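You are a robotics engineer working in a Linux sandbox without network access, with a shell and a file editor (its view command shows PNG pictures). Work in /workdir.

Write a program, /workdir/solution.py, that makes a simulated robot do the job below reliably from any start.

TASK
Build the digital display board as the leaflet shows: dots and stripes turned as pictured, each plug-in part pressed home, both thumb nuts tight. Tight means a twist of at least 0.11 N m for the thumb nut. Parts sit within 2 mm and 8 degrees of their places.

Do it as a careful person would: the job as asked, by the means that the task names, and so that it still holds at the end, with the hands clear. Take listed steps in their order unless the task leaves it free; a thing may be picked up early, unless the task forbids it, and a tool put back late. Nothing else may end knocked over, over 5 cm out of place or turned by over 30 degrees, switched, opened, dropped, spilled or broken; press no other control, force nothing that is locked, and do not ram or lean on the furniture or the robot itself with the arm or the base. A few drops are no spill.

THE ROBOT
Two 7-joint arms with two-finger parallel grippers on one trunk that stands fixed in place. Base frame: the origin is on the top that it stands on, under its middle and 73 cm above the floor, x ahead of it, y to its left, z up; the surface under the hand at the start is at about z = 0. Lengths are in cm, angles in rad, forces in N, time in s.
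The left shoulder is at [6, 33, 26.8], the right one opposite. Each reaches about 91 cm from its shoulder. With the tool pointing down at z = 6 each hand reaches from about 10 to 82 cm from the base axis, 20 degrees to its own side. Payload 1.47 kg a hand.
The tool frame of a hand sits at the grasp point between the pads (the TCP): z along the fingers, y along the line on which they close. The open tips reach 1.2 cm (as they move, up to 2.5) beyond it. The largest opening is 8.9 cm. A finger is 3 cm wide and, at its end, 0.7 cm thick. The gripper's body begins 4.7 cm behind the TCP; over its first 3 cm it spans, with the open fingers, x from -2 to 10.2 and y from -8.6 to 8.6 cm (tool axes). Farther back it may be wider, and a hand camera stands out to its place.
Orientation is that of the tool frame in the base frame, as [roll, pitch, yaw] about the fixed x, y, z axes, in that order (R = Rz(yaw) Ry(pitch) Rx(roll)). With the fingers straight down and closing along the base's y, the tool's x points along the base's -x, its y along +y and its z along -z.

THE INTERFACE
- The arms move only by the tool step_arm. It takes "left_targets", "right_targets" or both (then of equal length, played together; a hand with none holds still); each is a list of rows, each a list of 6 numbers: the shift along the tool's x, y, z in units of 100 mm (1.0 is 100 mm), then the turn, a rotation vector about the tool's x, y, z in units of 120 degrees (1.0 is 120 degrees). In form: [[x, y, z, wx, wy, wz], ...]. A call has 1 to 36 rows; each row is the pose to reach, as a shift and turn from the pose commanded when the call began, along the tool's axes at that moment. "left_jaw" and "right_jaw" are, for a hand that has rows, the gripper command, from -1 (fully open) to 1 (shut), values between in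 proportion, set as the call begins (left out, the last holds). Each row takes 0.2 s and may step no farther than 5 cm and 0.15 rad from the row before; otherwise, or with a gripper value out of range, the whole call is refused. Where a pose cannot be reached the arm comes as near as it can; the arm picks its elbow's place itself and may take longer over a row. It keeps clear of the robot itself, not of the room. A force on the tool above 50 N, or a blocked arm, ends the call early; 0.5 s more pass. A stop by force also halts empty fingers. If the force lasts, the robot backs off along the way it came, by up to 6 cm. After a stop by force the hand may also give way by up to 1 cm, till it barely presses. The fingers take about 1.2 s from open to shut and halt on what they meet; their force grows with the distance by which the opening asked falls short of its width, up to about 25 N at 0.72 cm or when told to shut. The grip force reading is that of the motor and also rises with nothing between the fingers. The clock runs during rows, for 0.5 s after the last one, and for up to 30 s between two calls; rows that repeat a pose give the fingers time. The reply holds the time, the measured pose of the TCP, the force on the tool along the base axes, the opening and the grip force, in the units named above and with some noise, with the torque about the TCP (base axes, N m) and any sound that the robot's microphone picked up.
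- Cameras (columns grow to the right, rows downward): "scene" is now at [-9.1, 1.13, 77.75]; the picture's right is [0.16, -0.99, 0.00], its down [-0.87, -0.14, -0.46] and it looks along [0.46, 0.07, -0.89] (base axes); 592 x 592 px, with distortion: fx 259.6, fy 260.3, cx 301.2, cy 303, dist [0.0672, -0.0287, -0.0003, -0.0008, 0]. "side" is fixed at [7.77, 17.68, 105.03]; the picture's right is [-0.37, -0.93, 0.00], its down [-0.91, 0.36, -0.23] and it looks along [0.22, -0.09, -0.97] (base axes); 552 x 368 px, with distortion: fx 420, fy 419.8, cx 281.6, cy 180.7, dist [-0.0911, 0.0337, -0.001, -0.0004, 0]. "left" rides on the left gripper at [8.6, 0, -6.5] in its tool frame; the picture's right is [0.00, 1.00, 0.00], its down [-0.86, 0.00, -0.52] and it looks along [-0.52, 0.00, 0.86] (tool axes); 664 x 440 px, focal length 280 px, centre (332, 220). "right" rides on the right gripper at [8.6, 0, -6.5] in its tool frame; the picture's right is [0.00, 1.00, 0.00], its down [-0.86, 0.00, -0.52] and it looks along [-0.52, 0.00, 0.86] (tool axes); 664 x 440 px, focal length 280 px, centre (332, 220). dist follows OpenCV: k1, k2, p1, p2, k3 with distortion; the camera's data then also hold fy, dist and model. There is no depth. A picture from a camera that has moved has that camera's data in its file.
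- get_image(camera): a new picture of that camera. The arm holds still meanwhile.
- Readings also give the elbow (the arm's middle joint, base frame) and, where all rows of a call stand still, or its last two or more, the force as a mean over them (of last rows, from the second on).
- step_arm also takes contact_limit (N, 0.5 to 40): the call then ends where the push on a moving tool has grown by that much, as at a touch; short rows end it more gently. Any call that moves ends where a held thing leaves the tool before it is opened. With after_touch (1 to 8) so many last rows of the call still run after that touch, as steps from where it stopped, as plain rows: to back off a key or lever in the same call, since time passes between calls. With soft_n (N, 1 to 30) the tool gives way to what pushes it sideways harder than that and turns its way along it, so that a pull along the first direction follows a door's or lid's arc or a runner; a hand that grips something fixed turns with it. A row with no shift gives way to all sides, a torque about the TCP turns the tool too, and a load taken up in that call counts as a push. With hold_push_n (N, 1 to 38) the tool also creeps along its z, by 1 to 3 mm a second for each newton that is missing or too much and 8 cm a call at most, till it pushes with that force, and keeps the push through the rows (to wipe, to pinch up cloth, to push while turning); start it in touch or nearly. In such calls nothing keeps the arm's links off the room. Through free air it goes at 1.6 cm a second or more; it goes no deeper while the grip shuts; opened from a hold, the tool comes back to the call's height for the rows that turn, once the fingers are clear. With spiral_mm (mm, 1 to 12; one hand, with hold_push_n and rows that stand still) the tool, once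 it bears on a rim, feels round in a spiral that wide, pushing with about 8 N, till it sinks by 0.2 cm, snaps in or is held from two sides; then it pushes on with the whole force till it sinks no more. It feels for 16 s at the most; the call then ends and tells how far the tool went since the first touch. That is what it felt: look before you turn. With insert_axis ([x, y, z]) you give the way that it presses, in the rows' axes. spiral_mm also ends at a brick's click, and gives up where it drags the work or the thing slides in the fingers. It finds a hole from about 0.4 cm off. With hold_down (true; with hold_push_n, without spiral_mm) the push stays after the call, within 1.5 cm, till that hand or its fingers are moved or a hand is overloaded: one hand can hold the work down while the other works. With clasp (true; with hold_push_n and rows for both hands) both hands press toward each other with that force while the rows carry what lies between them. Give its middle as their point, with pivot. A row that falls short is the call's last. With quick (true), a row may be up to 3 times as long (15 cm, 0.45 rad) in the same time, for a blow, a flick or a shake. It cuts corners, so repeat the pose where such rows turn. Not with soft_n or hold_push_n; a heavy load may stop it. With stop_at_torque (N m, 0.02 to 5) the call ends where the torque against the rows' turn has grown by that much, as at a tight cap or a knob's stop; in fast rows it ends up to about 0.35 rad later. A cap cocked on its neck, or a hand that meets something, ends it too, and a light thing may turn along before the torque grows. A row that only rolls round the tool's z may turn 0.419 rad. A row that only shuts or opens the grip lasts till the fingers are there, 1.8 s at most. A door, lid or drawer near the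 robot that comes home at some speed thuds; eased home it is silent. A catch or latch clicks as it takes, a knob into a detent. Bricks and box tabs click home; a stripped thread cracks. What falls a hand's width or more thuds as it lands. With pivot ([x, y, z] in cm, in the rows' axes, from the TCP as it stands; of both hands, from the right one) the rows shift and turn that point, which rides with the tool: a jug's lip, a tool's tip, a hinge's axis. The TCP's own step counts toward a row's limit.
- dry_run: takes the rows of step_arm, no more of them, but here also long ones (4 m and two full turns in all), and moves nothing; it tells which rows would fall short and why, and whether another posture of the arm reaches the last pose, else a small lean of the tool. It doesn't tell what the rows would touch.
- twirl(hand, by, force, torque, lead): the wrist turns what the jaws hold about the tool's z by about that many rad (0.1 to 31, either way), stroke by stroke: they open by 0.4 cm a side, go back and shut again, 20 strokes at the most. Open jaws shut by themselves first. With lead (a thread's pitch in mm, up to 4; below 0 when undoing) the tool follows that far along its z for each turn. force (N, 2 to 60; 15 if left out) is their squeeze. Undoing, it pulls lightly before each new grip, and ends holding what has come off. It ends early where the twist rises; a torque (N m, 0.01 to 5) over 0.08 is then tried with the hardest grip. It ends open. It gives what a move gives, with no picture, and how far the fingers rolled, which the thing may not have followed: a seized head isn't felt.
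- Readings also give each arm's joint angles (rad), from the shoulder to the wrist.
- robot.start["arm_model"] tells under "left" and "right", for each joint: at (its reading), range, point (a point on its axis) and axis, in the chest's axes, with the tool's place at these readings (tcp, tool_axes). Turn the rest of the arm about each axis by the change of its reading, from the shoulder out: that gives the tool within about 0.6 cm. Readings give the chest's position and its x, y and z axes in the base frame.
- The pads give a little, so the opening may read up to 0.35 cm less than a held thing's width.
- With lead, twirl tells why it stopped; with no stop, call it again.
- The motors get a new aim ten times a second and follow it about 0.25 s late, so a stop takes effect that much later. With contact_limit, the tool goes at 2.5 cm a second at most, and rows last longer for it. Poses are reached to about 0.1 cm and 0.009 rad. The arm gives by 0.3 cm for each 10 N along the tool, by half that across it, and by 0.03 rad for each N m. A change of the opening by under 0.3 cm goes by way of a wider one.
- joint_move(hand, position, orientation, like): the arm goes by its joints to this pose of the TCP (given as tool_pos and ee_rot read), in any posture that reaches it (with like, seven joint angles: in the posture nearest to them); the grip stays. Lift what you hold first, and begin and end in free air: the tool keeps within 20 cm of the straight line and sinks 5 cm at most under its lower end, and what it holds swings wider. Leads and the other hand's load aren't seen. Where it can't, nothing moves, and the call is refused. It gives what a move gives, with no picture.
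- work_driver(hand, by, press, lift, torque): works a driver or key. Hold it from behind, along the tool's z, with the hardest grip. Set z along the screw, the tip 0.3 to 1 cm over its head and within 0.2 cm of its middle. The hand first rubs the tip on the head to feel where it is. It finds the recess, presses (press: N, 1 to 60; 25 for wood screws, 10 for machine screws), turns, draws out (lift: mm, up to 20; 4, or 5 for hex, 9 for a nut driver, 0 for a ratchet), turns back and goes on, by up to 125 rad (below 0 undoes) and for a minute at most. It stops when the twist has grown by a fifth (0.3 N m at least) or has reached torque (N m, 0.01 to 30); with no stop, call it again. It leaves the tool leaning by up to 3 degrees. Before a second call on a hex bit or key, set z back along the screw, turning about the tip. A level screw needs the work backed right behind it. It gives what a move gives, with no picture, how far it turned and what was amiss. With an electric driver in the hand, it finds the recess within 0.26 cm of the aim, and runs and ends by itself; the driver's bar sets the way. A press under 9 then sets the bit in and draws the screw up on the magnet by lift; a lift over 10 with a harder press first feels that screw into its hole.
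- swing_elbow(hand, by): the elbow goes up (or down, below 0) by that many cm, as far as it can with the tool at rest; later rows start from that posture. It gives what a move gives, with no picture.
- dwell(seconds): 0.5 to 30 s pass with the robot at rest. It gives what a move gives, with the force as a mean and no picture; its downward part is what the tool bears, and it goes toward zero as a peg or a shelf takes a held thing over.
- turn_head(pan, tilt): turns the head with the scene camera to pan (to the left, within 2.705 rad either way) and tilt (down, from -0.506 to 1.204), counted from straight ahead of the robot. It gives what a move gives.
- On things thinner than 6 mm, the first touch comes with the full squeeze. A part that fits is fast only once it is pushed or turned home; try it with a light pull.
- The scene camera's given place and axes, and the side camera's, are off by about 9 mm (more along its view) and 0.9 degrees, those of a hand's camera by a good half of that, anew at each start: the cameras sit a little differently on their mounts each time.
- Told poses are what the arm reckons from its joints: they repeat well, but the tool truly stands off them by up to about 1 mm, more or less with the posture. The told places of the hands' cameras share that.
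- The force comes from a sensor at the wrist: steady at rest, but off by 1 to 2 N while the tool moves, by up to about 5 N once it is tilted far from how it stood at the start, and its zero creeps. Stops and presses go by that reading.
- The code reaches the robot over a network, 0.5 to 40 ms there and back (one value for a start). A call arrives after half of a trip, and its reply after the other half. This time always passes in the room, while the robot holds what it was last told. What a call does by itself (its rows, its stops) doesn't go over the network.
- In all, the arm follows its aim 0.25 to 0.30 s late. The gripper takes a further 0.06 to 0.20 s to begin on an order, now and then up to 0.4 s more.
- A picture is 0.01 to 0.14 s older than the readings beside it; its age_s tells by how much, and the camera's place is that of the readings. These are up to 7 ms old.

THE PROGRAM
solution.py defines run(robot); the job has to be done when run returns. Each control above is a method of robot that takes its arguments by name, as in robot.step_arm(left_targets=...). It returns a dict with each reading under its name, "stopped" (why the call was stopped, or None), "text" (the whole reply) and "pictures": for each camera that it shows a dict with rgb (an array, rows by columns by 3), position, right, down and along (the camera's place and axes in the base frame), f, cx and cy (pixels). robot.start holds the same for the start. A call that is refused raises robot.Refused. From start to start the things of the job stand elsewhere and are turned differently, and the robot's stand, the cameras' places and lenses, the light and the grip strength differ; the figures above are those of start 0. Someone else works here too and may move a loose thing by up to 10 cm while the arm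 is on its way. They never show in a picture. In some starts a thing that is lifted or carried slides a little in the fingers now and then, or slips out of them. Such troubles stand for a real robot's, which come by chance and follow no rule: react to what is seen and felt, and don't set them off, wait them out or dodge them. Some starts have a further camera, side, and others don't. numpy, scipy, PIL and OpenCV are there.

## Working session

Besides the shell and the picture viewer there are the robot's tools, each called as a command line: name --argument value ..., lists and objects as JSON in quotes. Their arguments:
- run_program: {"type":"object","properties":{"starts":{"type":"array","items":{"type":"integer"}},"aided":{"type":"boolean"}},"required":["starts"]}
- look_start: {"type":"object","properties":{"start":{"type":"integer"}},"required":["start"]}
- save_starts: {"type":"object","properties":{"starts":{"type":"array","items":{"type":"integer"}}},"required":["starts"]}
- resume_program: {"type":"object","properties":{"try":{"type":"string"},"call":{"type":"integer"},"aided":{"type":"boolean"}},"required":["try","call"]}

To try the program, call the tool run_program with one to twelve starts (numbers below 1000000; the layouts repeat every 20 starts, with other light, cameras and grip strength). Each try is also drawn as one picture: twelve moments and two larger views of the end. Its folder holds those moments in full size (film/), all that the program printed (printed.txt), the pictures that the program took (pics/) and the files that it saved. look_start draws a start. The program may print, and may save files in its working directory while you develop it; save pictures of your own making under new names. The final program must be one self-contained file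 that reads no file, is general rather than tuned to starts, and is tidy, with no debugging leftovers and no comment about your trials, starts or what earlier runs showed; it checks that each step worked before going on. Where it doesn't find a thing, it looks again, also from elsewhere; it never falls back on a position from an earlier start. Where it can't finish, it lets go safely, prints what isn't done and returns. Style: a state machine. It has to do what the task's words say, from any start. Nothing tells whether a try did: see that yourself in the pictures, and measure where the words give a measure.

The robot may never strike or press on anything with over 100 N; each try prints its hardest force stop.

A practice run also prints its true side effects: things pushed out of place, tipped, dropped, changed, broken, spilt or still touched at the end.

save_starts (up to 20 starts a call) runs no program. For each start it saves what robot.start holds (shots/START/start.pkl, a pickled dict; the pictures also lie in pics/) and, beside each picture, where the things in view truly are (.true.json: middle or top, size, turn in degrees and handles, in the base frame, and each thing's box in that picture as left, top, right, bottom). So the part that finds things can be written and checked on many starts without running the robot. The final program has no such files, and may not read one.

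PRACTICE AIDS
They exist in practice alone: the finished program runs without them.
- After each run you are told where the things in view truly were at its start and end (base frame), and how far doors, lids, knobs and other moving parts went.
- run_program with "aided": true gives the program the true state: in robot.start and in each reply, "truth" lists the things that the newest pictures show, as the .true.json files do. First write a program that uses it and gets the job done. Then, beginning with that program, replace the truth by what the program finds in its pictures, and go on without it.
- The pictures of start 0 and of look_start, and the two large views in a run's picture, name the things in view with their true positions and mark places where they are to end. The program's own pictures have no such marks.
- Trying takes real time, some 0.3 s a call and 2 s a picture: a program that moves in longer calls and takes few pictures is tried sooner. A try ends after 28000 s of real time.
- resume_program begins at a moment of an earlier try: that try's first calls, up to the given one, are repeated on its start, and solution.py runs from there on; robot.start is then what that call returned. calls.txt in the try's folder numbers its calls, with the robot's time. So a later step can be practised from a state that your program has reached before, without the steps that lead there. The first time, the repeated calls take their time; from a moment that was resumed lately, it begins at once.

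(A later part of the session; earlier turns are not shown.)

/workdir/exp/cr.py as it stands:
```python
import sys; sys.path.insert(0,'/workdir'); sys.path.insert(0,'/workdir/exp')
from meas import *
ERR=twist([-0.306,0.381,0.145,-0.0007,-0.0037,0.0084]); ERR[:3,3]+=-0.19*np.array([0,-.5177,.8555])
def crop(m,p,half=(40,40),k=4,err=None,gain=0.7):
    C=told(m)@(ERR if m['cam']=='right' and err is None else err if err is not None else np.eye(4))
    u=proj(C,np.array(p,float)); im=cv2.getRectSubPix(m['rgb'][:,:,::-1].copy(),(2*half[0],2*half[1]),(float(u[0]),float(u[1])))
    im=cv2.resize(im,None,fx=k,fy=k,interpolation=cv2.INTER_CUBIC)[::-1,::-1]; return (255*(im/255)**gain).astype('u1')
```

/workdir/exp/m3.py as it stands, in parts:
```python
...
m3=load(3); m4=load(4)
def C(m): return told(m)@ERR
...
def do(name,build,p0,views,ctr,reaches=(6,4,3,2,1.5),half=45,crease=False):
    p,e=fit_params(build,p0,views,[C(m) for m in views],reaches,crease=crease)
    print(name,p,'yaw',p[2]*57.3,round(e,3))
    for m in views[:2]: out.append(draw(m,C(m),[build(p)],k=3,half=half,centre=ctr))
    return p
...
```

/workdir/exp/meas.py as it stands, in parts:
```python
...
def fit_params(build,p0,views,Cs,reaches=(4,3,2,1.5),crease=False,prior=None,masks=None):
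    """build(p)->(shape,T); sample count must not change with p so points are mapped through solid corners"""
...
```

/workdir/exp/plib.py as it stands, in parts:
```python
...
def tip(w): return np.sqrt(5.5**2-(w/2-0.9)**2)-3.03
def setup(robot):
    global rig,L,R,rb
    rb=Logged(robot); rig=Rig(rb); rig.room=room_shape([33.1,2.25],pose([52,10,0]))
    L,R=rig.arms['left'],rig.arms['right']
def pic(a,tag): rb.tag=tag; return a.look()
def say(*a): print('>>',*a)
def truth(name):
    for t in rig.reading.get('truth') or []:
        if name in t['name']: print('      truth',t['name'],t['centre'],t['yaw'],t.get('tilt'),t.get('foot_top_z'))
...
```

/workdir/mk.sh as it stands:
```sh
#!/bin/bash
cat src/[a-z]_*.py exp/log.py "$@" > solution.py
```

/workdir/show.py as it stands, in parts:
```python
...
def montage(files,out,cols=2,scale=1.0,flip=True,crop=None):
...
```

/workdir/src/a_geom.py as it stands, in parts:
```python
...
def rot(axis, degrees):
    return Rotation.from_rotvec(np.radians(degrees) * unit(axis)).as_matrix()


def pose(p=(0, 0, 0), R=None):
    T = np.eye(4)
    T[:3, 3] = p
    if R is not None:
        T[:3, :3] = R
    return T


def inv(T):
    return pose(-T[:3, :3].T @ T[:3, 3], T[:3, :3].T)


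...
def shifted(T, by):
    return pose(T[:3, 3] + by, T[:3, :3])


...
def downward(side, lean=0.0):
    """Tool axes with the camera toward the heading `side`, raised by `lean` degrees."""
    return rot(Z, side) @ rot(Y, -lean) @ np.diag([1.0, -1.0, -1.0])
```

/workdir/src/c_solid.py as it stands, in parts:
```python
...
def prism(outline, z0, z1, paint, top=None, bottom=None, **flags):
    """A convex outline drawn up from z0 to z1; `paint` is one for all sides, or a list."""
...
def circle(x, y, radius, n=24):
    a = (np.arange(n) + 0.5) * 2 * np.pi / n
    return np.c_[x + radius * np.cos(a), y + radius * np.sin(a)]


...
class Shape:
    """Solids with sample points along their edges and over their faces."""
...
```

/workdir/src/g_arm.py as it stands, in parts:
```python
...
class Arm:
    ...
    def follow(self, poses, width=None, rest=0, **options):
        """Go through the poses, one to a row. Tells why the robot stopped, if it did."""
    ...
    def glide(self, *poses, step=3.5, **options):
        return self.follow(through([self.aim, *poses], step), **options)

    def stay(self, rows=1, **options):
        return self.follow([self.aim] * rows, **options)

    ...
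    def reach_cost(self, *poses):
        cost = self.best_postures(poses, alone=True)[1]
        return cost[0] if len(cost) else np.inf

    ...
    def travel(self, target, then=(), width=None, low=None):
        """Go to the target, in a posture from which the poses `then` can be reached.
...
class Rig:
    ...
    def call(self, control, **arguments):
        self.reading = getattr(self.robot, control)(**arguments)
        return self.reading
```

View /workdir/v/m.png

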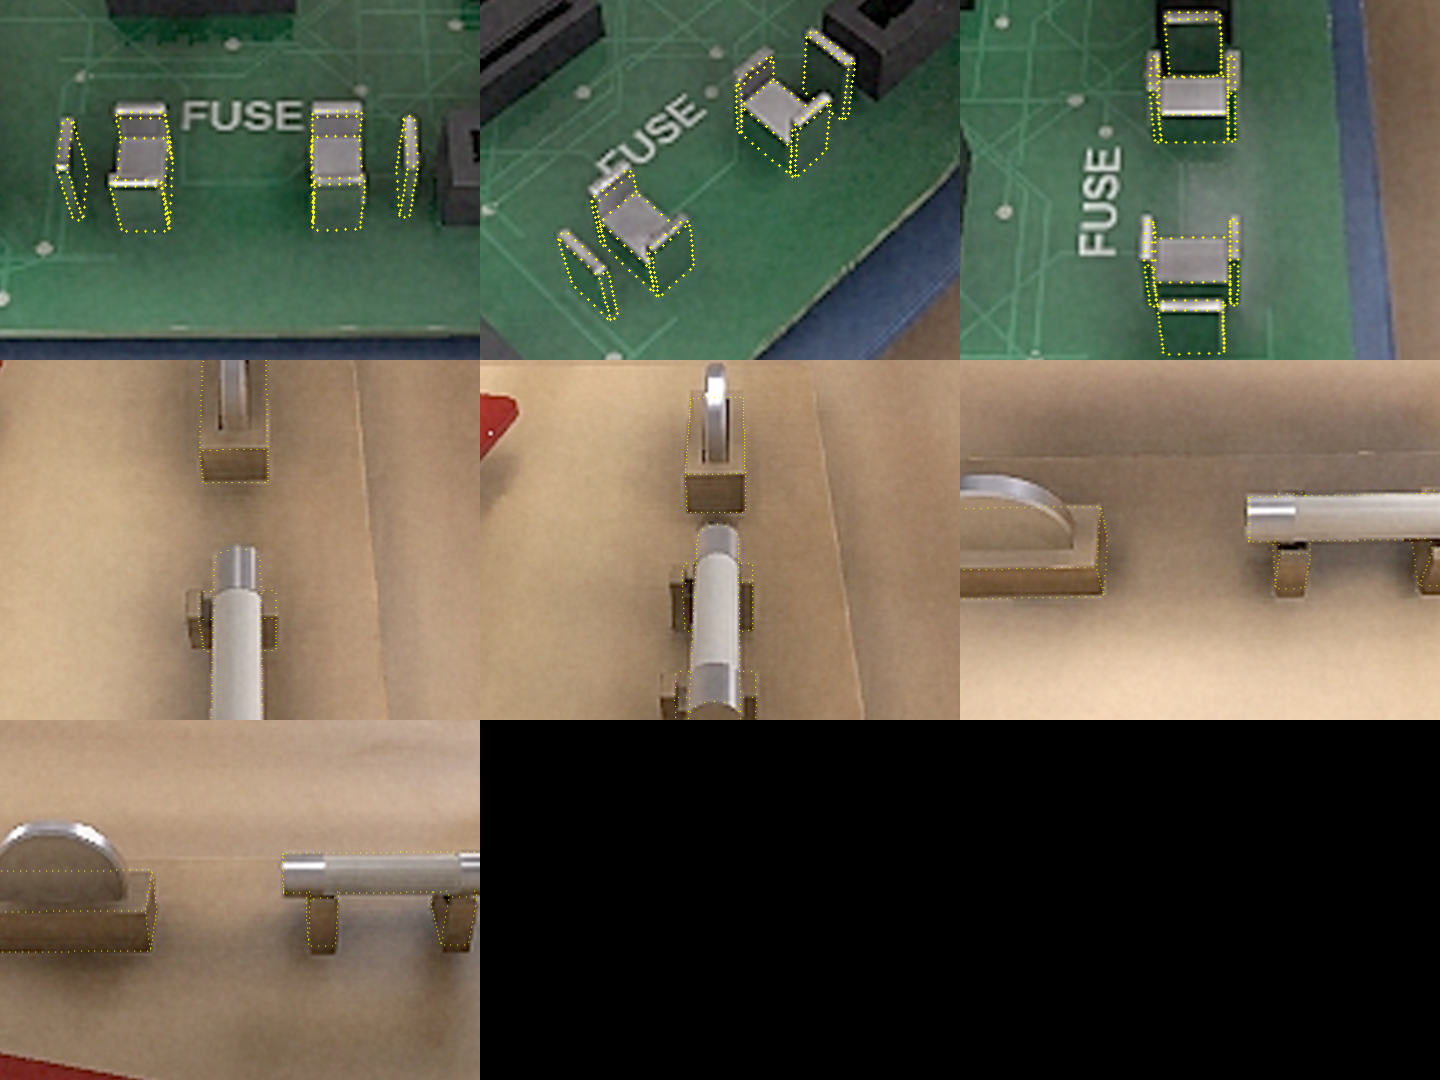

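```bash
cd /workdir && cat > exp/m5.py <<'E'
import sys; sys.path.insert(0,'/workdir/exp')
from m3 import *
do('nut',cyl,[19.3,-11.1,0,.9,0,.75],m4[9:13],[19.3,-11.1,.5],half=50,reaches=(5,4,3,2,1.5))
def lying(p): return Shape([prism(circle(0,0,p[3],24),-p[4]/2,p[4]/2,'brown')]),pose([p[0],p[1],p[5]],rot(Z,p[2]*57.3)@rot(Y,90))
print([ (t['name'],t['centre'],t['yaw']) for t in m3[39]['truth'] if 'brown' in t['name']])
best=[]
for a in range(0,180,20):
    p,e=fit_params(lying,[23.9,9.3,a/57.3,.5,1.6,.5],m3[38:41],[C(m) for m in m3[38:41]],(8,6,4,3,2,1.5),prior=np.array([1,1,1,.05,.1,.1])); best.append((e,p)); print(a,e,p)
p=min(best,key=lambda x:x[0])[1]
do('brown',lying,p,m3[38:41],[23.9,9.3,.5],half=50)
montage(out,'v/m.png',5,1,flip=False)
E
python3 exp/m5.py
```

```text
nut [ 18.928 -11.192   0.      0.912   0.045   0.743] yaw 3.1653634679205547e-18 0.252
[('brown capacitor', [23.9, 9.3, 0.5], 118.0)]
0 0.361419526123376 [24.19   9.424  0.451  0.498  1.513  0.545]
20 0.3578259564694137 [24.189  9.424  0.451  0.498  1.513  0.545]
40 0.2143319078711453 [24.193  9.457  0.484  0.485  1.536  0.495]
60 0.18139311606169686 [24.045  9.379  0.49   0.486  1.202  0.498]
80 0.3205274757024249 [23.951  9.294  0.504  0.513  0.938  0.529]
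100 0.34618501938836965 [23.991  9.318  2.058  0.335  0.943  0.487]
120 0.3263341082882723 [23.998  9.321  2.055  0.342  0.937  0.487]
140 0.43362301742778325 [24.021  9.336  2.268  0.453  0.835  0.457]
160 0.4124384649660935 [23.971  9.389  3.256  0.416  1.182  0.564]
brown [24.119  9.388  0.474  0.512  1.307  0.506] yaw 27.156501503142373 0.265
```

View /workdir/v/m.png

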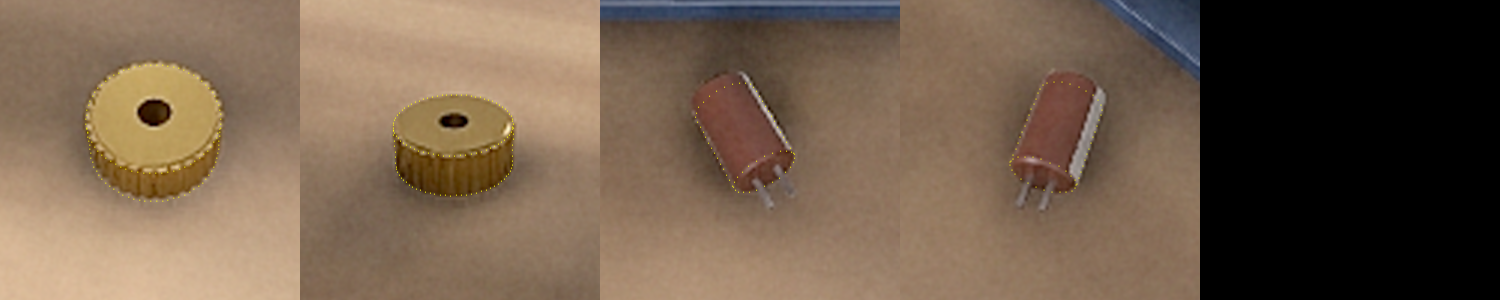

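```bash
cd /workdir && cat > exp/e5.py <<'E'
TB=pose([33.07,2.28,0],rot(Z,-90))
def tool(p,side,lean,w,below,corner=0):
    """pad point on p; fingertips `below` past it"""
    Rm=downward(side,lean); return pose(np.array(p)-Rm@[corner,0,tip(w)-below],Rm)
def move(name,P,S,Gs,w,above=0.9,forces=(10,16),pre=None):
    G=min(Gs,key=lambda G:R.reach_cost(P@G,S@G)); say(name,'cost',R.reach_cost(P@G,S@G))
    R.travel(shifted(P@G,2*Z),then=[P@G],width=w+1.0); pic(R,name+' above'); R.glide(P@G,rest=1,step=1)
    R.follow([P@G],width=0,rest=2); R.glide(shifted(P@G,3*Z),rest=1)
    T=S@G; R.travel(shifted(T,(above+0.7)*Z),then=[T]); R.glide(shifted(T,above*Z),rest=1); pic(R,name+' hover'); truth(name)
    say('target',T[:3,3].round(2))
    for dz in np.arange(above-0.2,-0.65,-0.2):
        R.glide(shifted(T,dz*Z),rest=1)
        if R.force[2]>14: break
    pic(R,name+' in'); truth(name)
    R.glide(shifted(R.aim,0.3*Z),rest=1)
    R.stay(3,width=w+0.7); R.glide(shifted(R.aim,2.5*Z),rest=1); pic(R,name+' left'); truth(name)
def both(z,w,side=0,lean=0,corner=0,below=0): return [tool([0,0,z],side+s,lean,w,below,corner) for s in (0,180)]
def run(robot):
    setup(robot); L.travel(pose([30,39,24],downward(10)))
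    move('short chip',pose([44.675,12.44,0],rot(Z,85.5)),TB@pose([-0.4,-1.2,1.65]),both(0.62,1.0),1.0)
    move('buzzer',pose([45.3,5.31,0],rot(Z,-37)),TB@pose([-3.4,-4.3,1.65]),both(0.8,1.6),1.6)
    move('fuse',pose([29.75,-23.72,2.0],rot(Z,-90)),TB@pose([0.1,-4.3,2.42]),both(0,0.6,0,40,-1.5+0.35,0.33),0.6)
    move('coin',pose([29.85,-28.62,2.0],rot(Z,-90)),TB@pose([3.5,-4.3,2.6]),both(0.3,0.3),0.3,above=1.3)
    move('red button',pose([45.8,-14.63,0],rot(Z,-135)),TB@pose([6.1,-4.3,2.1]),both(0.35,1.3),1.3)
    move('spacer',pose([18.35,11.72,0]),TB@pose([-7.9,3.3,1.6]),both(1.1,1.1,90),1.1,above=3.3)
    move('spacer',pose([11.2,-3.2,0],rot(Z,90)),TB@pose([7.9,3.3,1.6]),both(1.1,1.1,90),1.1,above=3.3)
    move('pane',pose([38.8,-23.3,2.0],rot(Z,-90)),TB@pose([0,3.3,3.3]),both(-0.1,4.2),4.2,above=1.7)
    for P,u in ((pose([18.93,-11.19,0]),7.9),(pose([22.8,4.7,0],rot(Z,-90)),-7.9)):
        S=TB@pose([u,3.3,4.2]); G=min(both(0.12,1.8),key=lambda G:R.reach_cost(P@G,S@G))
        R.travel(shifted(P@G,2*Z),then=[P@G],width=2.8); pic(R,'nut above'); R.glide(P@G,rest=1,step=1)
        R.follow([P@G],width=0,rest=2); R.glide(shifted(P@G,3*Z),rest=1)
        T=S@G; R.travel(shifted(T,1.4*Z),then=[T]); R.glide(shifted(T,0.7*Z),rest=1); pic(R,'nut hover')
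        for dz in np.arange(0.55,-0.65,-0.15):
            R.glide(shifted(T,dz*Z),rest=1)
            if R.force[2]>3: break
        pic(R,'nut on'); truth('nut')
        for k in range(3):
            r=rig.call('twirl',hand='right',by=31,lead=0.7,torque=0.16); R.aim=R.pose; pic(R,'nut twirled'); truth('nut')
            if r['stopped']: break
        R.stay(3,width=2.8); R.glide(shifted(R.aim,3*Z),rest=1)
    R.travel(pose([30,2,12],downward(180,10))); pic(R,'end')
E
./mk.sh exp/plib.py exp/e5.py
```

```text
(no output)
```

run_program --starts '[0]' --aided true

```text
start 0: the program crashed; ended at 99 s after 73 calls; force stops 0; side effects: none; picture: runs/010_start0/film.png
truly, at the start (base frame, cm): coin cell middle [29.8, -28.6, 2.0], turned -90.0 degrees; red window pane middle [38.8, -23.3, 2.1], turned -90.0 degrees; digit module middle [40.1, 38.7, 0.7], turned 132.0 degrees; digit module middle [30.6, 32.3, 1.8], turned 131.0 degrees; digit module middle [31.3, 44.1, 0.7], turned 129.0 degrees; digit module middle [22.3, 16.5, 0.7], turned 103.0 degrees; colon module middle [46.2, 40.4, 0.7], turned 153.0 degrees; long chip middle [19.3, 21.4, 0.5], turned -153.0 degrees; short chip middle [44.6, 12.4, 0.5], turned 86.0 degrees; blue capacitor middle [25.1, 36.6, 0.7], turned -178.0 degrees; brown capacitor middle [23.9, 9.3, 0.5], turned 118.0 degrees; orange relay middle [31.7, 37.8, 1.0], turned 57.0 degrees; buzzer module middle [45.2, 5.3, 0.8], turned -37.0 degrees; white fuse middle [29.7, -23.7, 2.0], turned -90.0 degrees; red button cap middle [45.7, -14.6, 0.5], turned 132.0 degrees; yellow button cap middle [58.3, -21.4, 0.5], turned 74.0 degrees
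truly, at the end (base frame, cm): coin cell middle [28.8, -28.7, 1.7], turned -74.0 degrees; white spacer middle [11.2, -3.2, 0.9], turned -91.0 degrees; red window pane middle [38.8, -23.3, 2.1], turned -90.0 degrees; digit module middle [40.1, 38.7, 0.7], turned 132.0 degrees; digit module middle [30.6, 32.3, 1.8], turned 131.0 degrees; digit module middle [31.3, 44.1, 0.7], turned 129.0 degrees; digit module middle [22.3, 16.5, 0.7], turned 103.0 degrees; colon module middle [46.2, 40.4, 0.7], turned 153.0 degrees; long chip middle [19.3, 21.4, 0.5], turned -153.0 degrees; short chip middle [31.8, 2.7, 2.1], turned -90.0 degrees; blue capacitor middle [25.1, 36.6, 0.7], turned -178.0 degrees; brown capacitor middle [23.9, 9.3, 0.5], turned 118.0 degrees; orange relay middle [31.7, 37.8, 1.0], turned 57.0 degrees; buzzer module middle [28.7, 5.7, 2.4], turned -90.0 degrees; white fuse middle [28.7, 2.3, 2.4], turned -90.0 degrees; red button cap middle [45.7, -14.6, 0.5], turned 132.0 degrees
5.04] F=[-1.3, -2.6, 4.1] w=0.55 g=23.7  
   #60 84.0 step_ r 2  p=[28.77, 2.72, 4.86] F=[-1.8, -2.9, 4.1] w=0.55 g=23.9  heard: snap
   #61 85.0 step_ r 2  p=[28.76, 2.72, 4.76] F=[-2.0, -3.8, 7.0] w=0.55 g=24.4  
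   #62 86.0 step_ r 2  p=[28.76, 2.72, 4.74] F=[-2.5, -4.2, 9.6] w=0.55 g=24.0  
   #63 pic 10 right fuse in
      truth white fuse [28.7, 2.3, 2.4] -90.0 13 [2.0, 2.8]
   #64 87.0 step_ r 2  p=[28.76, 2.72, 4.74] F=[-1.6, -2.8, 4.5] w=0.55 g=24.2  
   #65 88.8 step_ r 3 {'right_jaw': 0.71} p=[28.75, 2.72, 4.75] F=[-0.3, -1.2, -1.6] w=1.27 g=0.0  
   #66 89.8 step_ r 2  p=[28.74, 2.63, 7.06] F=[-0.4, -1.0, -1.6] w=1.27 g=0.1  
   #67 pic 11 right fuse left
      truth white fuse [28.7, 2.3, 2.4] -90.0 13 [2.0, 2.8]
>> coin cost 0.7212385464401886
   #68 93.4 step_ r 14 {'right_jaw': 0.71} p=[29.87, -28.62, 6.71] F=[-0.2, 0.0, -0.2] w=1.27 g=0.0  
   #69 pic 12 right coin above
   #70 94.8 step_ r 4  p=[29.86, -28.64, 4.74] F=[-0.2, 0.2, -0.1] w=1.27 g=0.1  
   #71 96.6 step_ r 3 {'right_jaw': 1.0} p=[29.86, -28.64, 4.74] F=[-0.4, 0.1, -0.4] w=0.32 g=22.1  
   #72 97.6 step_ r 2  p=[29.86, -28.61, 7.73] F=[0.0, 0.2, -0.5] w=0.0 g=7.7  
   #73 98.6 step_ r 13  p=[29.94, -28.59, 8.79] F=[-0.2, 0.6, -0.6] w=0.0 g=19.9 stopped in row 2 (right hand): the held thing left the tool; the commanded pose is now the measured one 
Traceback (most recent call last):
  File "solution.py", line 654, in run
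    move('coin',pose([29.85,-28.62,2.0],rot(Z,-90)),TB@pose([3.5,-4.3,2.6]),both(0.3,0.3),0.3,above=1.3)
    ~~~~^^^^^^^^^^^^^^^^^^^^^^^^^^^^^^^^^^^^^^^^^^^^^^^^^^^^^^^^^^^^^^^^^^^^^^^^^^^^^^^^^^^^^^^^^^^^^^^^
  File "solution.py", line 640, in move
    T=S@G; R.travel(shifted(T,(above+0.7)*Z),then=[T]); R.glide(shifted(T,above*Z),rest=1); pic(R,name+' hover'); truth(name)
           ~~~~~~~~^^^^^^^^^^^^^^^^^^^^^^^^^^^^^^^^^^^
  File "solution.py", line 529, in travel
    return self._go(route, width=width, rest=1)
           ~~~~~~~~^^^^^^^^^^^^^^^^^^^^^^^^^^^^
  File "solution.py", line 506, in _go
    raise Trouble(f"the {self.name} arm did not get through: {stopped or 'it fell short'}")
<run_path>.Trouble: the right arm did not get through: stopped in row 2 (right hand): the held thing left the tool; the commanded pose is now the measured one
```

```bash
cd /workdir; cut -c1-330 runs/010_start0/printed.txt | sed 's/step_ r//; s/  */ /g' | head -150
```

```text
 #1 5.0 step_ l 22 p=[31.63, 36.42, 24.36] F=[-0.2, 0.1, -0.1] w=8.88 g=0.0 
 #2 6.8 step_ l 6 p=[29.95, 38.99, 23.94] F=[0.0, -0.1, 0.2] w=8.88 g=0.1 
>> short chip cost 2.415859291642324
 #3 12.0 17 {'right_jaw': 0.55} p=[44.63, 12.41, 4.99] F=[0.1, 0.3, -0.2] w=1.96 g=0.1 
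 #4 pic 0 right short chip above
 #5 13.4 4 p=[44.64, 12.41, 3.09] F=[0.1, 0.0, 0.0] w=1.96 g=0.1 
 #6 15.2 3 {'right_jaw': 1.0} p=[44.63, 12.41, 3.09] F=[0.0, 0.0, -0.3] w=1.0 g=24.8 
 #7 16.2 2 p=[44.68, 12.46, 6.07] F=[0.0, 0.1, -0.3] w=1.0 g=24.4 
 #8 21.4 23 p=[32.96, 3.51, 11.5] F=[-0.4, 0.3, -0.7] w=1.0 g=25.4 
 #9 23.0 5 p=[31.83, 2.6, 6.31] F=[0.2, 0.3, -0.3] w=1.0 g=25.0 
 #10 24.0 2 p=[31.88, 2.66, 5.68] F=[-0.2, 0.2, -0.2] w=1.0 g=25.5 
 #11 pic 1 right short chip hover
 truth short chip [31.8, 2.6, 3.1] -90.0 0 [2.6, 3.6]
>> target [31.87 2.68 4.73]
 #12 25.1 2 p=[31.87, 2.65, 5.44] F=[0.3, 0.4, -0.1] w=1.0 g=24.7 
 #13 26.1 2 p=[31.88, 2.64, 5.31] F=[-0.1, 0.3, 1.8] w=1.0 g=24.6 
 #14 27.0 2 p=[31.89, 2.68, 5.19] F=[-0.6, -0.6, 3.6] w=1.0 g=24.7 
 #15 28.0 2 p=[31.89, 2.71, 5.09] F=[-1.1, -1.6, 5.6] w=1.0 g=25.1 
 #16 29.0 2 p=[31.91, 2.73, 5.0] F=[-1.6, -1.9, 7.5] w=1.0 g=24.9 
 #17 30.0 2 p=[31.91, 2.7, 4.82] F=[-0.1, 0.0, 5.9] w=1.0 g=24.4 heard: snap
 #18 31.0 2 p=[31.89, 2.7, 4.72] F=[-0.9, -1.7, 10.4] w=1.0 g=25.0 
 #19 pic 2 right short chip in
 truth short chip [31.8, 2.7, 2.1] -90.0 0 [1.6, 2.6]
 #20 32.0 2 p=[31.88, 2.7, 4.72] F=[1.2, 1.1, 3.4] w=1.0 g=24.6 
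 #21 33.4 3 {'right_jaw': 0.62} p=[31.83, 2.69, 4.54] F=[0.1, 0.3, -0.5] w=1.73 g=0.0 
 #22 34.4 2 p=[31.85, 2.63, 7.08] F=[0.2, 0.4, 0.0] w=1.73 g=0.1 
 #23 pic 3 right short chip left
 truth short chip [31.8, 2.7, 2.1] -90.0 0 [1.6, 2.6]
>> buzzer cost 0.8864809536598323
 #24 40.0 24 {'right_jaw': 0.42} p=[41.37, 4.61, 11.52] F=[0.4, -0.1, 0.2] w=2.59 g=0.1 
 #25 43.0 12 {'right_jaw': 0.42} p=[45.26, 5.33, 5.25] F=[-0.2, 0.1, -0.1] w=2.59 g=0.0 
 #26 pic 4 right buzzer above
 #27 44.4 4 p=[45.33, 5.26, 3.29] F=[0.2, 0.1, -0.1] w=2.59 g=0.0 
 #28 46.2 3 {'right_jaw': 1.0} p=[45.32, 5.26, 3.29] F=[-0.3, -0.2, -0.4] w=1.6 g=25.5 
 #29 47.2 2 p=[45.26, 5.26, 6.27] F=[0.3, 0.0, -0.1] w=1.6 g=24.8 
 #30 50.2 12 p=[28.7, 5.63, 6.52] F=[-0.2, 0.5, -0.3] w=1.6 g=25.3 
 #31 51.2 2 p=[28.71, 5.66, 5.81] F=[-0.2, 0.3, 0.1] w=1.6 g=24.6 
 #32 pic 5 right buzzer hover
 truth buzzer module [28.7, 5.7, 3.3] -90.0 0 [2.5, 4.0]
>> target [28.77 5.68 4.92]
 #33 52.2 2 p=[28.73, 5.65, 5.62] F=[0.1, 0.1, -0.3] w=1.6 g=24.9 
 #34 53.2 2 p=[28.72, 5.66, 5.47] F=[-0.5, 0.0, 1.6] w=1.6 g=25.0 
 #35 54.2 2 p=[28.72, 5.71, 5.4] F=[-1.3, -0.8, 3.6] w=1.6 g=25.4 
 #36 55.2 2 p=[28.75, 5.72, 5.29] F=[-1.8, -1.8, 6.1] w=1.6 g=24.9 
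 #37 56.2 2 p=[28.75, 5.69, 5.22] F=[-2.4, -1.5, 7.5] w=1.6 g=25.0 
 #38 57.2 2 p=[28.78, 5.71, 4.94] F=[-2.1, -1.1, 7.4] w=1.6 g=25.2 heard: snap
 #39 58.1 2 p=[28.78, 5.71, 4.93] F=[-3.0, -2.3, 10.7] w=1.6 g=24.7 
 #40 pic 6 right buzzer in
 truth buzzer module [28.7, 5.8, 2.4] -90.0 0 [1.6, 3.2]
 #41 59.2 2 p=[28.78, 5.71, 4.93] F=[-1.4, 0.2, 4.3] w=1.6 g=25.4 
 #42 61.4 3 {'right_jaw': 0.48} p=[28.78, 5.69, 4.93] F=[-0.1, 0.1, -0.2] w=2.28 g=0.1 
 #43 62.4 2 p=[28.7, 5.63, 7.19] F=[-0.3, 0.0, -0.4] w=2.28 g=0.1 
 #44 pic 7 right buzzer left
 truth buzzer module [28.7, 5.7, 2.4] -90.0 0 [1.6, 3.2]
>> fuse cost 0.14742937211413473
 #45 68.0 24 {'right_jaw': 0.64} p=[29.65, -20.85, 11.4] F=[-0.5, -1.2, -0.7] w=1.56 g=0.1 
 #46 69.5 5 {'right_jaw': 0.64} p=[29.74, -23.23, 6.35] F=[-0.1, -1.3, -0.9] w=1.56 g=0.0 
 #47 pic 8 right fuse above
 #48 71.0 4 p=[29.71, -23.26, 4.42] F=[-0.5, -1.5, -1.1] w=1.56 g=0.1 
 #49 72.8 3 {'right_jaw': 1.0} p=[29.7, -23.26, 4.42] F=[-0.3, -0.9, -1.1] w=0.55 g=23.7 
 #50 73.8 2 p=[29.71, -23.28, 7.35] F=[0.0, -1.0, -1.3] w=0.55 g=23.5 
 #51 74.8 2 p=[29.68, -23.33, 11.36] F=[-0.3, -1.3, -1.3] w=0.55 g=23.7 
 #52 76.8 joint r 0 p=[28.76, 2.67, 11.33] F=[-0.5, -0.8, -1.3] w=0.55 g=23.6 
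 #53 78.0 3 p=[28.76, 2.62, 6.37] F=[-0.2, -1.3, -1.4] w=0.55 g=24.4 
 #54 79.0 2 p=[28.77, 2.66, 5.67] F=[-0.4, -0.8, -1.4] w=0.55 g=23.8 
 #55 pic 9 right fuse hover
 truth white fuse [28.7, 2.2, 3.3] -90.0 13 [2.9, 3.7]
>> target [28.77 2.65 4.77]
 #56 80.0 2 p=[28.77, 2.68, 5.44] F=[-0.5, -1.2, -1.6] w=0.55 g=23.4 
 #57 81.0 2 p=[28.79, 2.65, 5.26] F=[-0.8, -1.3, -1.2] w=0.55 g=23.3 
 #58 82.0 2 p=[28.79, 2.68, 5.12] F=[-0.8, -1.3, 1.7] w=0.55 g=24.0 
 #59 83.0 2 p=[28.76, 2.69, 5.04] F=[-1.3, -2.6, 4.1] w=0.55 g=23.7 
 #60 84.0 2 p=[28.77, 2.72, 4.86] F=[-1.8, -2.9, 4.1] w=0.55 g=23.9 heard: snap
 #61 85.0 2 p=[28.76, 2.72, 4.76] F=[-2.0, -3.8, 7.0] w=0.55 g=24.4 
 #62 86.0 2 p=[28.76, 2.72, 4.74] F=[-2.5, -4.2, 9.6] w=0.55 g=24.0 
 #63 pic 10 right fuse in
 truth white fuse [28.7, 2.3, 2.4] -90.0 13 [2.0, 2.8]
 #64 87.0 2 p=[28.76, 2.72, 4.74] F=[-1.6, -2.8, 4.5] w=0.55 g=24.2 
 #65 88.8 3 {'right_jaw': 0.71} p=[28.75, 2.72, 4.75] F=[-0.3, -1.2, -1.6] w=1.27 g=0.0 
 #66 89.8 2 p=[28.74, 2.63, 7.06] F=[-0.4, -1.0, -1.6] w=1.27 g=0.1 
 #67 pic 11 right fuse left
 truth white fuse [28.7, 2.3, 2.4] -90.0 13 [2.0, 2.8]
>> coin cost 0.7212385464401886
 #68 93.4 14 {'right_jaw': 0.71} p=[29.87, -28.62, 6.71] F=[-0.2, 0.0, -0.2] w=1.27 g=0.0 
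 #69 pic 12 right coin above
 #70 94.8 4 p=[29.86, -28.64, 4.74] F=[-0.2, 0.2, -0.1] w=1.27 g=0.1 
 #71 96.6 3 {'right_jaw': 1.0} p=[29.86, -28.64, 4.74] F=[-0.4, 0.1, -0.4] w=0.32 g=22.1 
 #72 97.6 2 p=[29.86, -28.61, 7.73] F=[0.0, 0.2, -0.5] w=0.0 g=7.7 
 #73 98.6 13 p=[29.94, -28.59, 8.79] F=[-0.2, 0.6, -0.6] w=0.0 g=19.9 stopped in row 2 (right hand): the held thing left the tool; the commanded pose is now the measured one 
Traceback (most recent call last):
 File "solution.py", line 654, in run
 move('coin',pose([29.85,-28.62,2.0],rot(Z,-90)),TB@pose([3.5,-4.3,2.6]),both(0.3,0.3),0.3,above=1.3)
 ~~~~^^^^^^^^^^^^^^^^^^^^^^^^^^^^^^^^^^^^^^^^^^^^^^^^^^^^^^^^^^^^^^^^^^^^^^^^^^^^^^^^^^^^^^^^^^^^^^^^
 File "solution.py", line 640, in move
 T=S@G; R.travel(shifted(T,(above+0.7)*Z),then=[T]); R.glide(shifted(T,above*Z),rest=1); pic(R,name+' hover'); truth(name)
 ~~~~~~~~^^^^^^^^^^^^^^^^^^^^^^^^^^^^^^^^^^^
 File "solution.py", line 529, in travel
 return self._go(route, width=width, rest=1)
 ~~~~~~~~^^^^^^^^^^^^^^^^^^^^^^^^^^^^
 File "solution.py", line 506, in _go
 raise Trouble(f"the {self.name} arm did not get through: {stopped or 'it fell short'}")
<run_path>.Trouble: the right arm did not get through: stopped in row 2 (right hand): the held thing left the tool; the commanded pose is now the measured one
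```

```bash
cd /workdir && python3 - <<'E'
s=open('exp/e5.py').read()
s=s.replace("    R.travel(shifted(P@G,2*Z),then=[P@G],width=w+1.0); pic(R,name+' above'); R.glide(P@G,rest=1,step=1)\n    R.follow([P@G],width=0,rest=2); R.glide(shifted(P@G,3*Z),rest=1)",
"    if pre: G=inv(P)@R.pose\n    else:\n        R.travel(shifted(P@G,2*Z),then=[P@G],width=w+1.0); pic(R,name+' above'); R.glide(P@G,rest=1,step=1)\n        R.follow([P@G],width=0,rest=2)\n    R.glide(shifted(P@G,1.5*Z),rest=1,step=.3);R.glide(shifted(P@G,3*Z),rest=1)")
import re
s=s.replace("setup(robot); L.travel(pose([30,39,24],downward(10)))","setup(robot)")
s='\n'.join(l for l in s.split('\n') if not l.startswith(("    move('short","    move('buzzer","    move('fuse")))
s=s.replace("0.3,above=1.3)","0.3,above=1.3,pre=True)")
open('exp/e6.py','w').write(s)
E
./mk.sh exp/plib.py exp/e6.py
```

```text
(no output)
```

resume_program --try "010_start0" --call 71 --aided true

```text
start 0: the program crashed; ended at 101 s after 5 calls; force stops 0; side effects: none; picture: runs/011_start0/film.png
truly, at the start (base frame, cm): coin cell middle [29.8, -28.6, 2.0], turned -90.0 degrees; red window pane middle [38.8, -23.3, 2.1], turned -90.0 degrees; digit module middle [40.1, 38.7, 0.7], turned 132.0 degrees; digit module middle [30.6, 32.3, 1.8], turned 131.0 degrees; digit module middle [31.3, 44.1, 0.7], turned 129.0 degrees; digit module middle [22.3, 16.5, 0.7], turned 103.0 degrees; colon module middle [46.2, 40.4, 0.7], turned 153.0 degrees; long chip middle [19.3, 21.4, 0.5], turned -153.0 degrees; short chip middle [44.6, 12.4, 0.5], turned 86.0 degrees; blue capacitor middle [25.1, 36.6, 0.7], turned -178.0 degrees; brown capacitor middle [23.9, 9.3, 0.5], turned 118.0 degrees; orange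 relay middle [31.7, 37.8, 1.0], turned 57.0 degrees; buzzer module middle [45.2, 5.3, 0.8], turned -37.0 degrees; white fuse middle [29.7, -23.7, 2.0], turned -90.0 degrees; red button cap middle [45.7, -14.6, 0.5], turned 132.0 degrees; yellow button cap middle [58.3, -21.4, 0.5], turned 74.0 degrees
truly, at the end (base frame, cm): coin cell middle [28.6, -28.6, 1.6], turned -98.0 degrees; white spacer middle [18.3, 11.7, 0.9], turned -7.0 degrees; white spacer middle [11.2, -3.2, 0.9], turned -91.0 degrees; red window pane middle [38.8, -23.3, 2.1], turned -90.0 degrees; digit module middle [40.1, 38.7, 0.7], turned 132.0 degrees; digit module middle [30.6, 32.3, 1.8], turned 131.0 degrees; digit module middle [31.3, 44.1, 0.7], turned 129.0 degrees; digit module middle [22.3, 16.5, 0.7], turned 103.0 degrees; colon module middle [46.2, 40.4, 0.7], turned 153.0 degrees; long chip middle [19.3, 21.4, 0.5], turned -153.0 degrees; short chip middle [31.8, 2.7, 2.1], turned -90.0 degrees; blue capacitor middle [25.1, 36.6, 0.7], turned -178.0 degrees; brown capacitor middle [23.9, 9.3, 0.5], turned 118.0 degrees; orange relay middle [31.7, 37.8, 1.0], turned 57.0 degrees; buzzer module middle [28.7, 5.7, 2.4], turned -90.0 degrees; white fuse middle [28.7, 2.3, 2.4], turned -90.0 degrees
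   #1 pic 0 left 
   #2 pic 1 right 
>> coin cost 0.7212385464401886
   #3 98.9 step_ r 7  p=[29.87, -28.59, 6.24] F=[-0.2, 0.6, -0.6] w=0.32 g=22.1  
   #4 99.9 step_ r 2  p=[29.86, -28.61, 7.74] F=[-0.3, 0.3, -0.3] w=0.0 g=15.7  
   #5 100.8 step_ r 13  p=[29.9, -28.64, 8.01] F=[0.5, 0.1, 0.5] w=0.0 g=20.5 stopped in row 2 (right hand): the held thing left the tool; the commanded pose is now the measured one 
Traceback (most recent call last):
  File "solution.py", line 654, in run
    move('coin',pose([29.85,-28.62,2.0],rot(Z,-90)),TB@pose([3.5,-4.3,2.6]),both(0.3,0.3),0.3,above=1.3,pre=True)
    ~~~~^^^^^^^^^^^^^^^^^^^^^^^^^^^^^^^^^^^^^^^^^^^^^^^^^^^^^^^^^^^^^^^^^^^^^^^^^^^^^^^^^^^^^^^^^^^^^^^^^^^^^^^^^
  File "solution.py", line 643, in move
    T=S@G; R.travel(shifted(T,(above+0.7)*Z),then=[T]); R.glide(shifted(T,above*Z),rest=1); pic(R,name+' hover'); truth(name)
           ~~~~~~~~^^^^^^^^^^^^^^^^^^^^^^^^^^^^^^^^^^^
  File "solution.py", line 529, in travel
    return self._go(route, width=width, rest=1)
           ~~~~~~~~^^^^^^^^^^^^^^^^^^^^^^^^^^^^
  File "solution.py", line 506, in _go
    raise Trouble(f"the {self.name} arm did not get through: {stopped or 'it fell short'}")
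<run_path>.Trouble: the right arm did not get through: stopped in row 2 (right hand): the held thing left the tool; the commanded pose is now the measured one
```

```bash
cd /workdir && python3 - <<'E'
s=open('exp/e5.py').read()
s='\n'.join(l for l in s.split('\n') if not l.startswith(("    move('short","    move('buzzer","    move('fuse")))
s=s.replace("def move(name,","def move(*a,**k):\n    try: _move(*a,**k)\n    except Trouble as e: say('TROUBLE',e); R.stay(2,width=3)\ndef _move(name,")
open('exp/e6.py','w').write(s)
E
./mk.sh exp/plib.py exp/e6.py
```

```text
(no output)
```

run_program --starts '[0]' --aided true

```text
start 0: the program ran to its end; ended at 471 s after 143 calls; force stops 0; side effects: none; picture: runs/012_start0/film.png
truly, at the start (base frame, cm): coin cell middle [29.8, -28.6, 2.0], turned -90.0 degrees; red window pane middle [38.8, -23.3, 2.1], turned -90.0 degrees; digit module middle [40.1, 38.7, 0.7], turned 132.0 degrees; digit module middle [30.6, 32.3, 1.8], turned 131.0 degrees; digit module middle [31.3, 44.1, 0.7], turned 129.0 degrees; digit module middle [22.3, 16.5, 0.7], turned 103.0 degrees; colon module middle [46.2, 40.4, 0.7], turned 153.0 degrees; long chip middle [19.3, 21.4, 0.5], turned -153.0 degrees; short chip middle [44.6, 12.4, 0.5], turned 86.0 degrees; blue capacitor middle [25.1, 36.6, 0.7], turned -178.0 degrees; brown capacitor middle [23.9, 9.3, 0.5], turned 118.0 degrees; orange relay middle [31.7, 37.8, 1.0], turned 57.0 degrees; buzzer module middle [45.2, 5.3, 0.8], turned -37.0 degrees; white fuse middle [29.7, -23.7, 2.0], turned -90.0 degrees; red button cap middle [45.7, -14.6, 0.5], turned 132.0 degrees; yellow button cap middle [58.3, -21.4, 0.5], turned 74.0 degrees
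truly, at the end (base frame, cm): coin cell middle [28.6, -28.5, 1.6], turned -104.0 degrees; red window pane middle [36.3, 2.2, 3.4], turned -90.0 degrees; digit module middle [40.1, 38.7, 0.7], turned 132.0 degrees; digit module middle [30.6, 32.3, 1.8], turned 131.0 degrees; digit module middle [31.3, 44.1, 0.7], turned 129.0 degrees; digit module middle [22.3, 16.5, 0.7], turned 103.0 degrees; colon module middle [46.2, 40.4, 0.7], turned 153.0 degrees; long chip middle [19.3, 21.4, 0.5], turned -153.0 degrees; short chip middle [44.6, 12.4, 0.5], turned 86.0 degrees; blue capacitor middle [25.1, 36.6, 0.7], turned -178.0 degrees; brown capacitor middle [23.9, 9.3, 0.5], turned 118.0 degrees; orange relay middle [31.7, 37.8, 1.0], turned 57.0 degrees; buzzer module middle [45.2, 5.3, 0.8], turned -37.0 degrees; white fuse middle [29.7, -23.7, 2.0], turned -90.0 degrees; red button cap middle [28.7, -3.9, 2.5], turned 177.0 degrees; yellow button cap middle [58.3, -21.4, 0.5], turned 74.0 degrees
.2, -1.0] w=2.76 g=0.1  
   #116 299.2 step_ r 23 {'right_jaw': 0.37} p=[22.76, 4.76, 4.61] F=[-0.1, -0.2, -0.9] w=2.76 g=0.1  
   #117 pic 19 right nut above
   #118 300.4 step_ r 3  p=[22.77, 4.72, 2.67] F=[-0.1, -0.3, -0.4] w=2.81 g=0.0  
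   #119 302.0 step_ r 3 {'right_jaw': 1.0} p=[22.77, 4.72, 2.67] F=[0.1, -0.5, -0.3] w=1.76 g=25.1  
   #120 303.0 step_ r 2  p=[22.77, 4.78, 5.65] F=[-0.2, 0.4, -0.9] w=1.76 g=25.1  
   #121 305.4 step_ r 9  p=[36.45, 10.19, 8.21] F=[-0.3, -0.1, -0.5] w=1.76 g=25.3  
   #122 306.4 step_ r 2  p=[36.32, 10.19, 7.51] F=[-0.1, 0.2, -0.8] w=1.76 g=24.9  
   #123 pic 20 right nut hover
   #124 307.5 step_ r 2  p=[36.34, 10.18, 7.41] F=[-0.1, 0.0, -0.8] w=1.76 g=24.8  
   #125 308.5 step_ r 2  p=[36.35, 10.2, 7.27] F=[0.0, -0.2, -0.9] w=1.76 g=25.0  
   #126 309.4 step_ r 2  p=[36.37, 10.21, 7.05] F=[0.0, 0.0, -0.6] w=1.76 g=24.7  
   #127 310.4 step_ r 2  p=[36.36, 10.22, 6.94] F=[0.1, -0.3, -0.8] w=1.76 g=24.9  
   #128 311.4 step_ r 2  p=[36.36, 10.19, 6.74] F=[0.0, -0.3, -0.7] w=1.76 g=25.3  
   #129 312.4 step_ r 2  p=[36.36, 10.2, 6.63] F=[-0.2, -0.1, -0.8] w=1.76 g=24.1  
   #130 313.4 step_ r 2  p=[36.35, 10.17, 6.54] F=[-1.0, -1.0, 2.0] w=1.76 g=25.0  
   #131 314.4 step_ r 2  p=[36.35, 10.18, 6.54] F=[-1.1, -1.9, 3.9] w=1.76 g=25.4  
   #132 pic 21 right nut on
   #133 376.6 twirl r 0 {'by': 31, 'lead': 0.7, 'torque': 0.16} p=[36.43, 10.11, 6.4] F=[0.2, -0.2, -0.9] w=2.76 g=0.0  fingers rolled: 19.548 | strokes: 7
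   #134 pic 22 right nut twirled
   #135 436.4 twirl r 0 {'by': 31, 'lead': 0.7, 'torque': 0.16} p=[36.33, 10.12, 6.34] F=[-0.1, 0.2, -0.6] w=2.68 g=0.0  fingers rolled: 15.882 | strokes: 6
   #136 pic 23 right nut twirled
      truth thumb nut [36.3, 10.2, 3.9] 106.0 0 [3.5, 4.3]
   #137 460.7 twirl r 0 {'by': 31, 'lead': 0.7, 'torque': 0.16} p=[36.4, 10.13, 6.31] F=[-0.3, -0.5, -0.6] w=2.59 g=0.0 the twist at the wrist rose to the torque asked for fingers rolled: 2.129 | strokes: 3 | stopped: the twist at the wrist rose to the torque asked for
   #138 pic 24 right nut twirled
      truth thumb nut [36.3, 10.1, 3.9] -27.0 0 [3.5, 4.3]
   #139 462.5 step_ r 3 {'right_jaw': 0.37} p=[36.4, 10.12, 6.3] F=[-0.3, -0.5, -0.3] w=2.81 g=0.0  
   #140 463.5 step_ r 2  p=[36.41, 10.16, 9.33] F=[-0.4, -0.1, -0.4] w=2.81 g=0.0  
   #141 468.6 step_ r 22  p=[31.96, 4.4, 11.86] F=[0.5, 0.0, -0.5] w=2.81 g=0.0  
   #142 471.4 step_ r 11  p=[30.02, 1.99, 11.97] F=[0.2, -0.4, -0.7] w=2.81 g=0.0  
   #143 pic 25 right end
```

```bash
cd /workdir; cut -c1-400 runs/012_start0/printed.txt | sed 's/step_ r//; s/  */ /g; s/ g=[0-9.]*//' | grep -v ' pic ' | awk '!/F=\[[-0-9.]*, [-0-9.]*, -?0\.[0-9]\] w=[0-9.]* *$/'
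```

```text
>> coin cost 0.7212385464401886
 #9 22.7 2 p=[29.75, -28.66, 7.97] F=[-0.1, 0.4, -0.2] w=0.0 stopped in row 2 (right hand): the held thing left the tool; the commanded pose is now the measured one 
>> TROUBLE the right arm did not get through: stopped in row 2 (right hand): the held thing left the tool; the commanded pose is now the measured one
>> red button cost 0.9604396270956397
 truth red button cap [28.7, -3.9, 3.5] 177.0 0 [3.0, 4.0]
>> target [28.77 -3.82 4.91]
 #25 41.8 2 p=[28.76, -3.75, 4.96] F=[-0.7, -0.6, 2.3] w=1.27 
 #26 42.8 2 p=[28.79, -3.76, 4.95] F=[-2.1, -1.0, 6.6] w=1.27 
 #27 43.8 2 p=[28.8, -3.75, 4.84] F=[-3.3, -3.5, 10.8] w=1.27 heard: snap
 truth red button cap [28.7, -3.8, 2.5] 177.0 0 [2.0, 3.0]
 #29 44.8 2 p=[28.79, -3.75, 4.84] F=[-0.9, -1.0, 2.6] w=1.27 
 truth red button cap [28.7, -3.8, 2.5] 177.0 0 [2.0, 3.0]
>> spacer cost 0.15257193560975607
 truth white spacer [36.3, 10.2, 5.8] -124.0 1 [4.9, 6.6]
>> target [36.37 10.18 5.16]
 #58 80.4 2 p=[36.35, 10.2, 5.1] F=[-0.7, 0.0, 1.7] w=1.08 
 #59 81.4 2 p=[36.37, 10.22, 5.1] F=[-1.0, -1.1, 3.8] w=1.08 
 #60 82.4 2 p=[36.41, 10.26, 5.11] F=[-1.9, -2.2, 7.2] w=1.08 
 truth white spacer [36.4, 10.3, 2.4] -123.0 0 [1.6, 3.3]
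 #62 83.4 2 p=[36.4, 10.25, 5.11] F=[-0.4, -0.4, 2.3] w=1.08 
 truth white spacer [36.4, 10.2, 2.4] -124.0 0 [1.6, 3.3]
>> spacer cost inf
>> TROUBLE the right arm can't reach [11.2 -3.2 5.6]
>> pane cost 0.005589536454157575
 truth red window pane [36.3, 2.3, 5.1] -90.0 0 [5.0, 5.2]
>> target [36.37 2.28 5.54]
 #84 110.1 2 p=[36.39, 2.29, 5.44] F=[-0.5, -1.4, 3.3] w=4.2 
 #85 111.0 2 p=[36.44, 2.29, 5.34] F=[-2.2, -3.1, 6.4] w=4.2 
 truth red window pane [36.4, 2.4, 3.2] -90.0 1 [2.9, 3.5]
 #87 112.1 2 p=[36.37, 2.29, 5.41] F=[-0.1, 0.3, 1.5] w=4.2 
 truth red window pane [36.4, 2.3, 2.8] -90.0 5 [2.0, 3.6]
 #106 135.5 2 p=[36.36, -5.62, 6.49] F=[-1.9, -1.3, 4.9] w=1.76 
 truth thumb nut [22.8, 4.7, 0.4] -9.0 0 [0.0, 0.8]
 #108 195.4 twirl r 0 {'by': 31, 'lead': 0.7, 'torque': 0.16} p=[36.43, -5.65, 6.12] F=[0.1, 0.6, -0.2] w=2.68 fingers rolled: 16.057 | strokes: 6
 truth thumb nut [22.8, 4.7, 0.4] -9.0 0 [0.0, 0.8]
 #110 255.6 twirl r 0 {'by': 31, 'lead': 0.7, 'torque': 0.16} p=[36.35, -5.67, 5.88] F=[0.1, -0.2, -0.7] w=2.56 fingers rolled: 15.708 | strokes: 6
 truth thumb nut [22.8, 4.7, 0.4] -9.0 0 [0.0, 0.8]
 #112 291.0 twirl r 0 {'by': 31, 'lead': 0.7, 'torque': 0.16} p=[36.37, -5.67, 5.64] F=[-0.2, -0.1, -0.6] w=2.56 the twist at the wrist rose to the torque asked for fingers rolled: 5.498 | strokes: 4 | stopped: the twist at the wrist rose to the torque asked for
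 truth thumb nut [22.8, 4.7, 0.4] -9.0 0 [0.0, 0.8]
 #115 293.8 2 p=[36.38, -5.68, 8.65] F=[-0.3, 0.2, -1.0] w=2.76 
 #130 313.4 2 p=[36.35, 10.17, 6.54] F=[-1.0, -1.0, 2.0] w=1.76 
 #131 314.4 2 p=[36.35, 10.18, 6.54] F=[-1.1, -1.9, 3.9] w=1.76 
 #133 376.6 twirl r 0 {'by': 31, 'lead': 0.7, 'torque': 0.16} p=[36.43, 10.11, 6.4] F=[0.2, -0.2, -0.9] w=2.76 fingers rolled: 19.548 | strokes: 7
 #135 436.4 twirl r 0 {'by': 31, 'lead': 0.7, 'torque': 0.16} p=[36.33, 10.12, 6.34] F=[-0.1, 0.2, -0.6] w=2.68 fingers rolled: 15.882 | strokes: 6
 truth thumb nut [36.3, 10.2, 3.9] 106.0 0 [3.5, 4.3]
 #137 460.7 twirl r 0 {'by': 31, 'lead': 0.7, 'torque': 0.16} p=[36.4, 10.13, 6.31] F=[-0.3, -0.5, -0.6] w=2.59 the twist at the wrist rose to the torque asked for fingers rolled: 2.129 | strokes: 3 | stopped: the twist at the wrist rose to the torque asked for
 truth thumb nut [36.3, 10.1, 3.9] -27.0 0 [3.5, 4.3]
```

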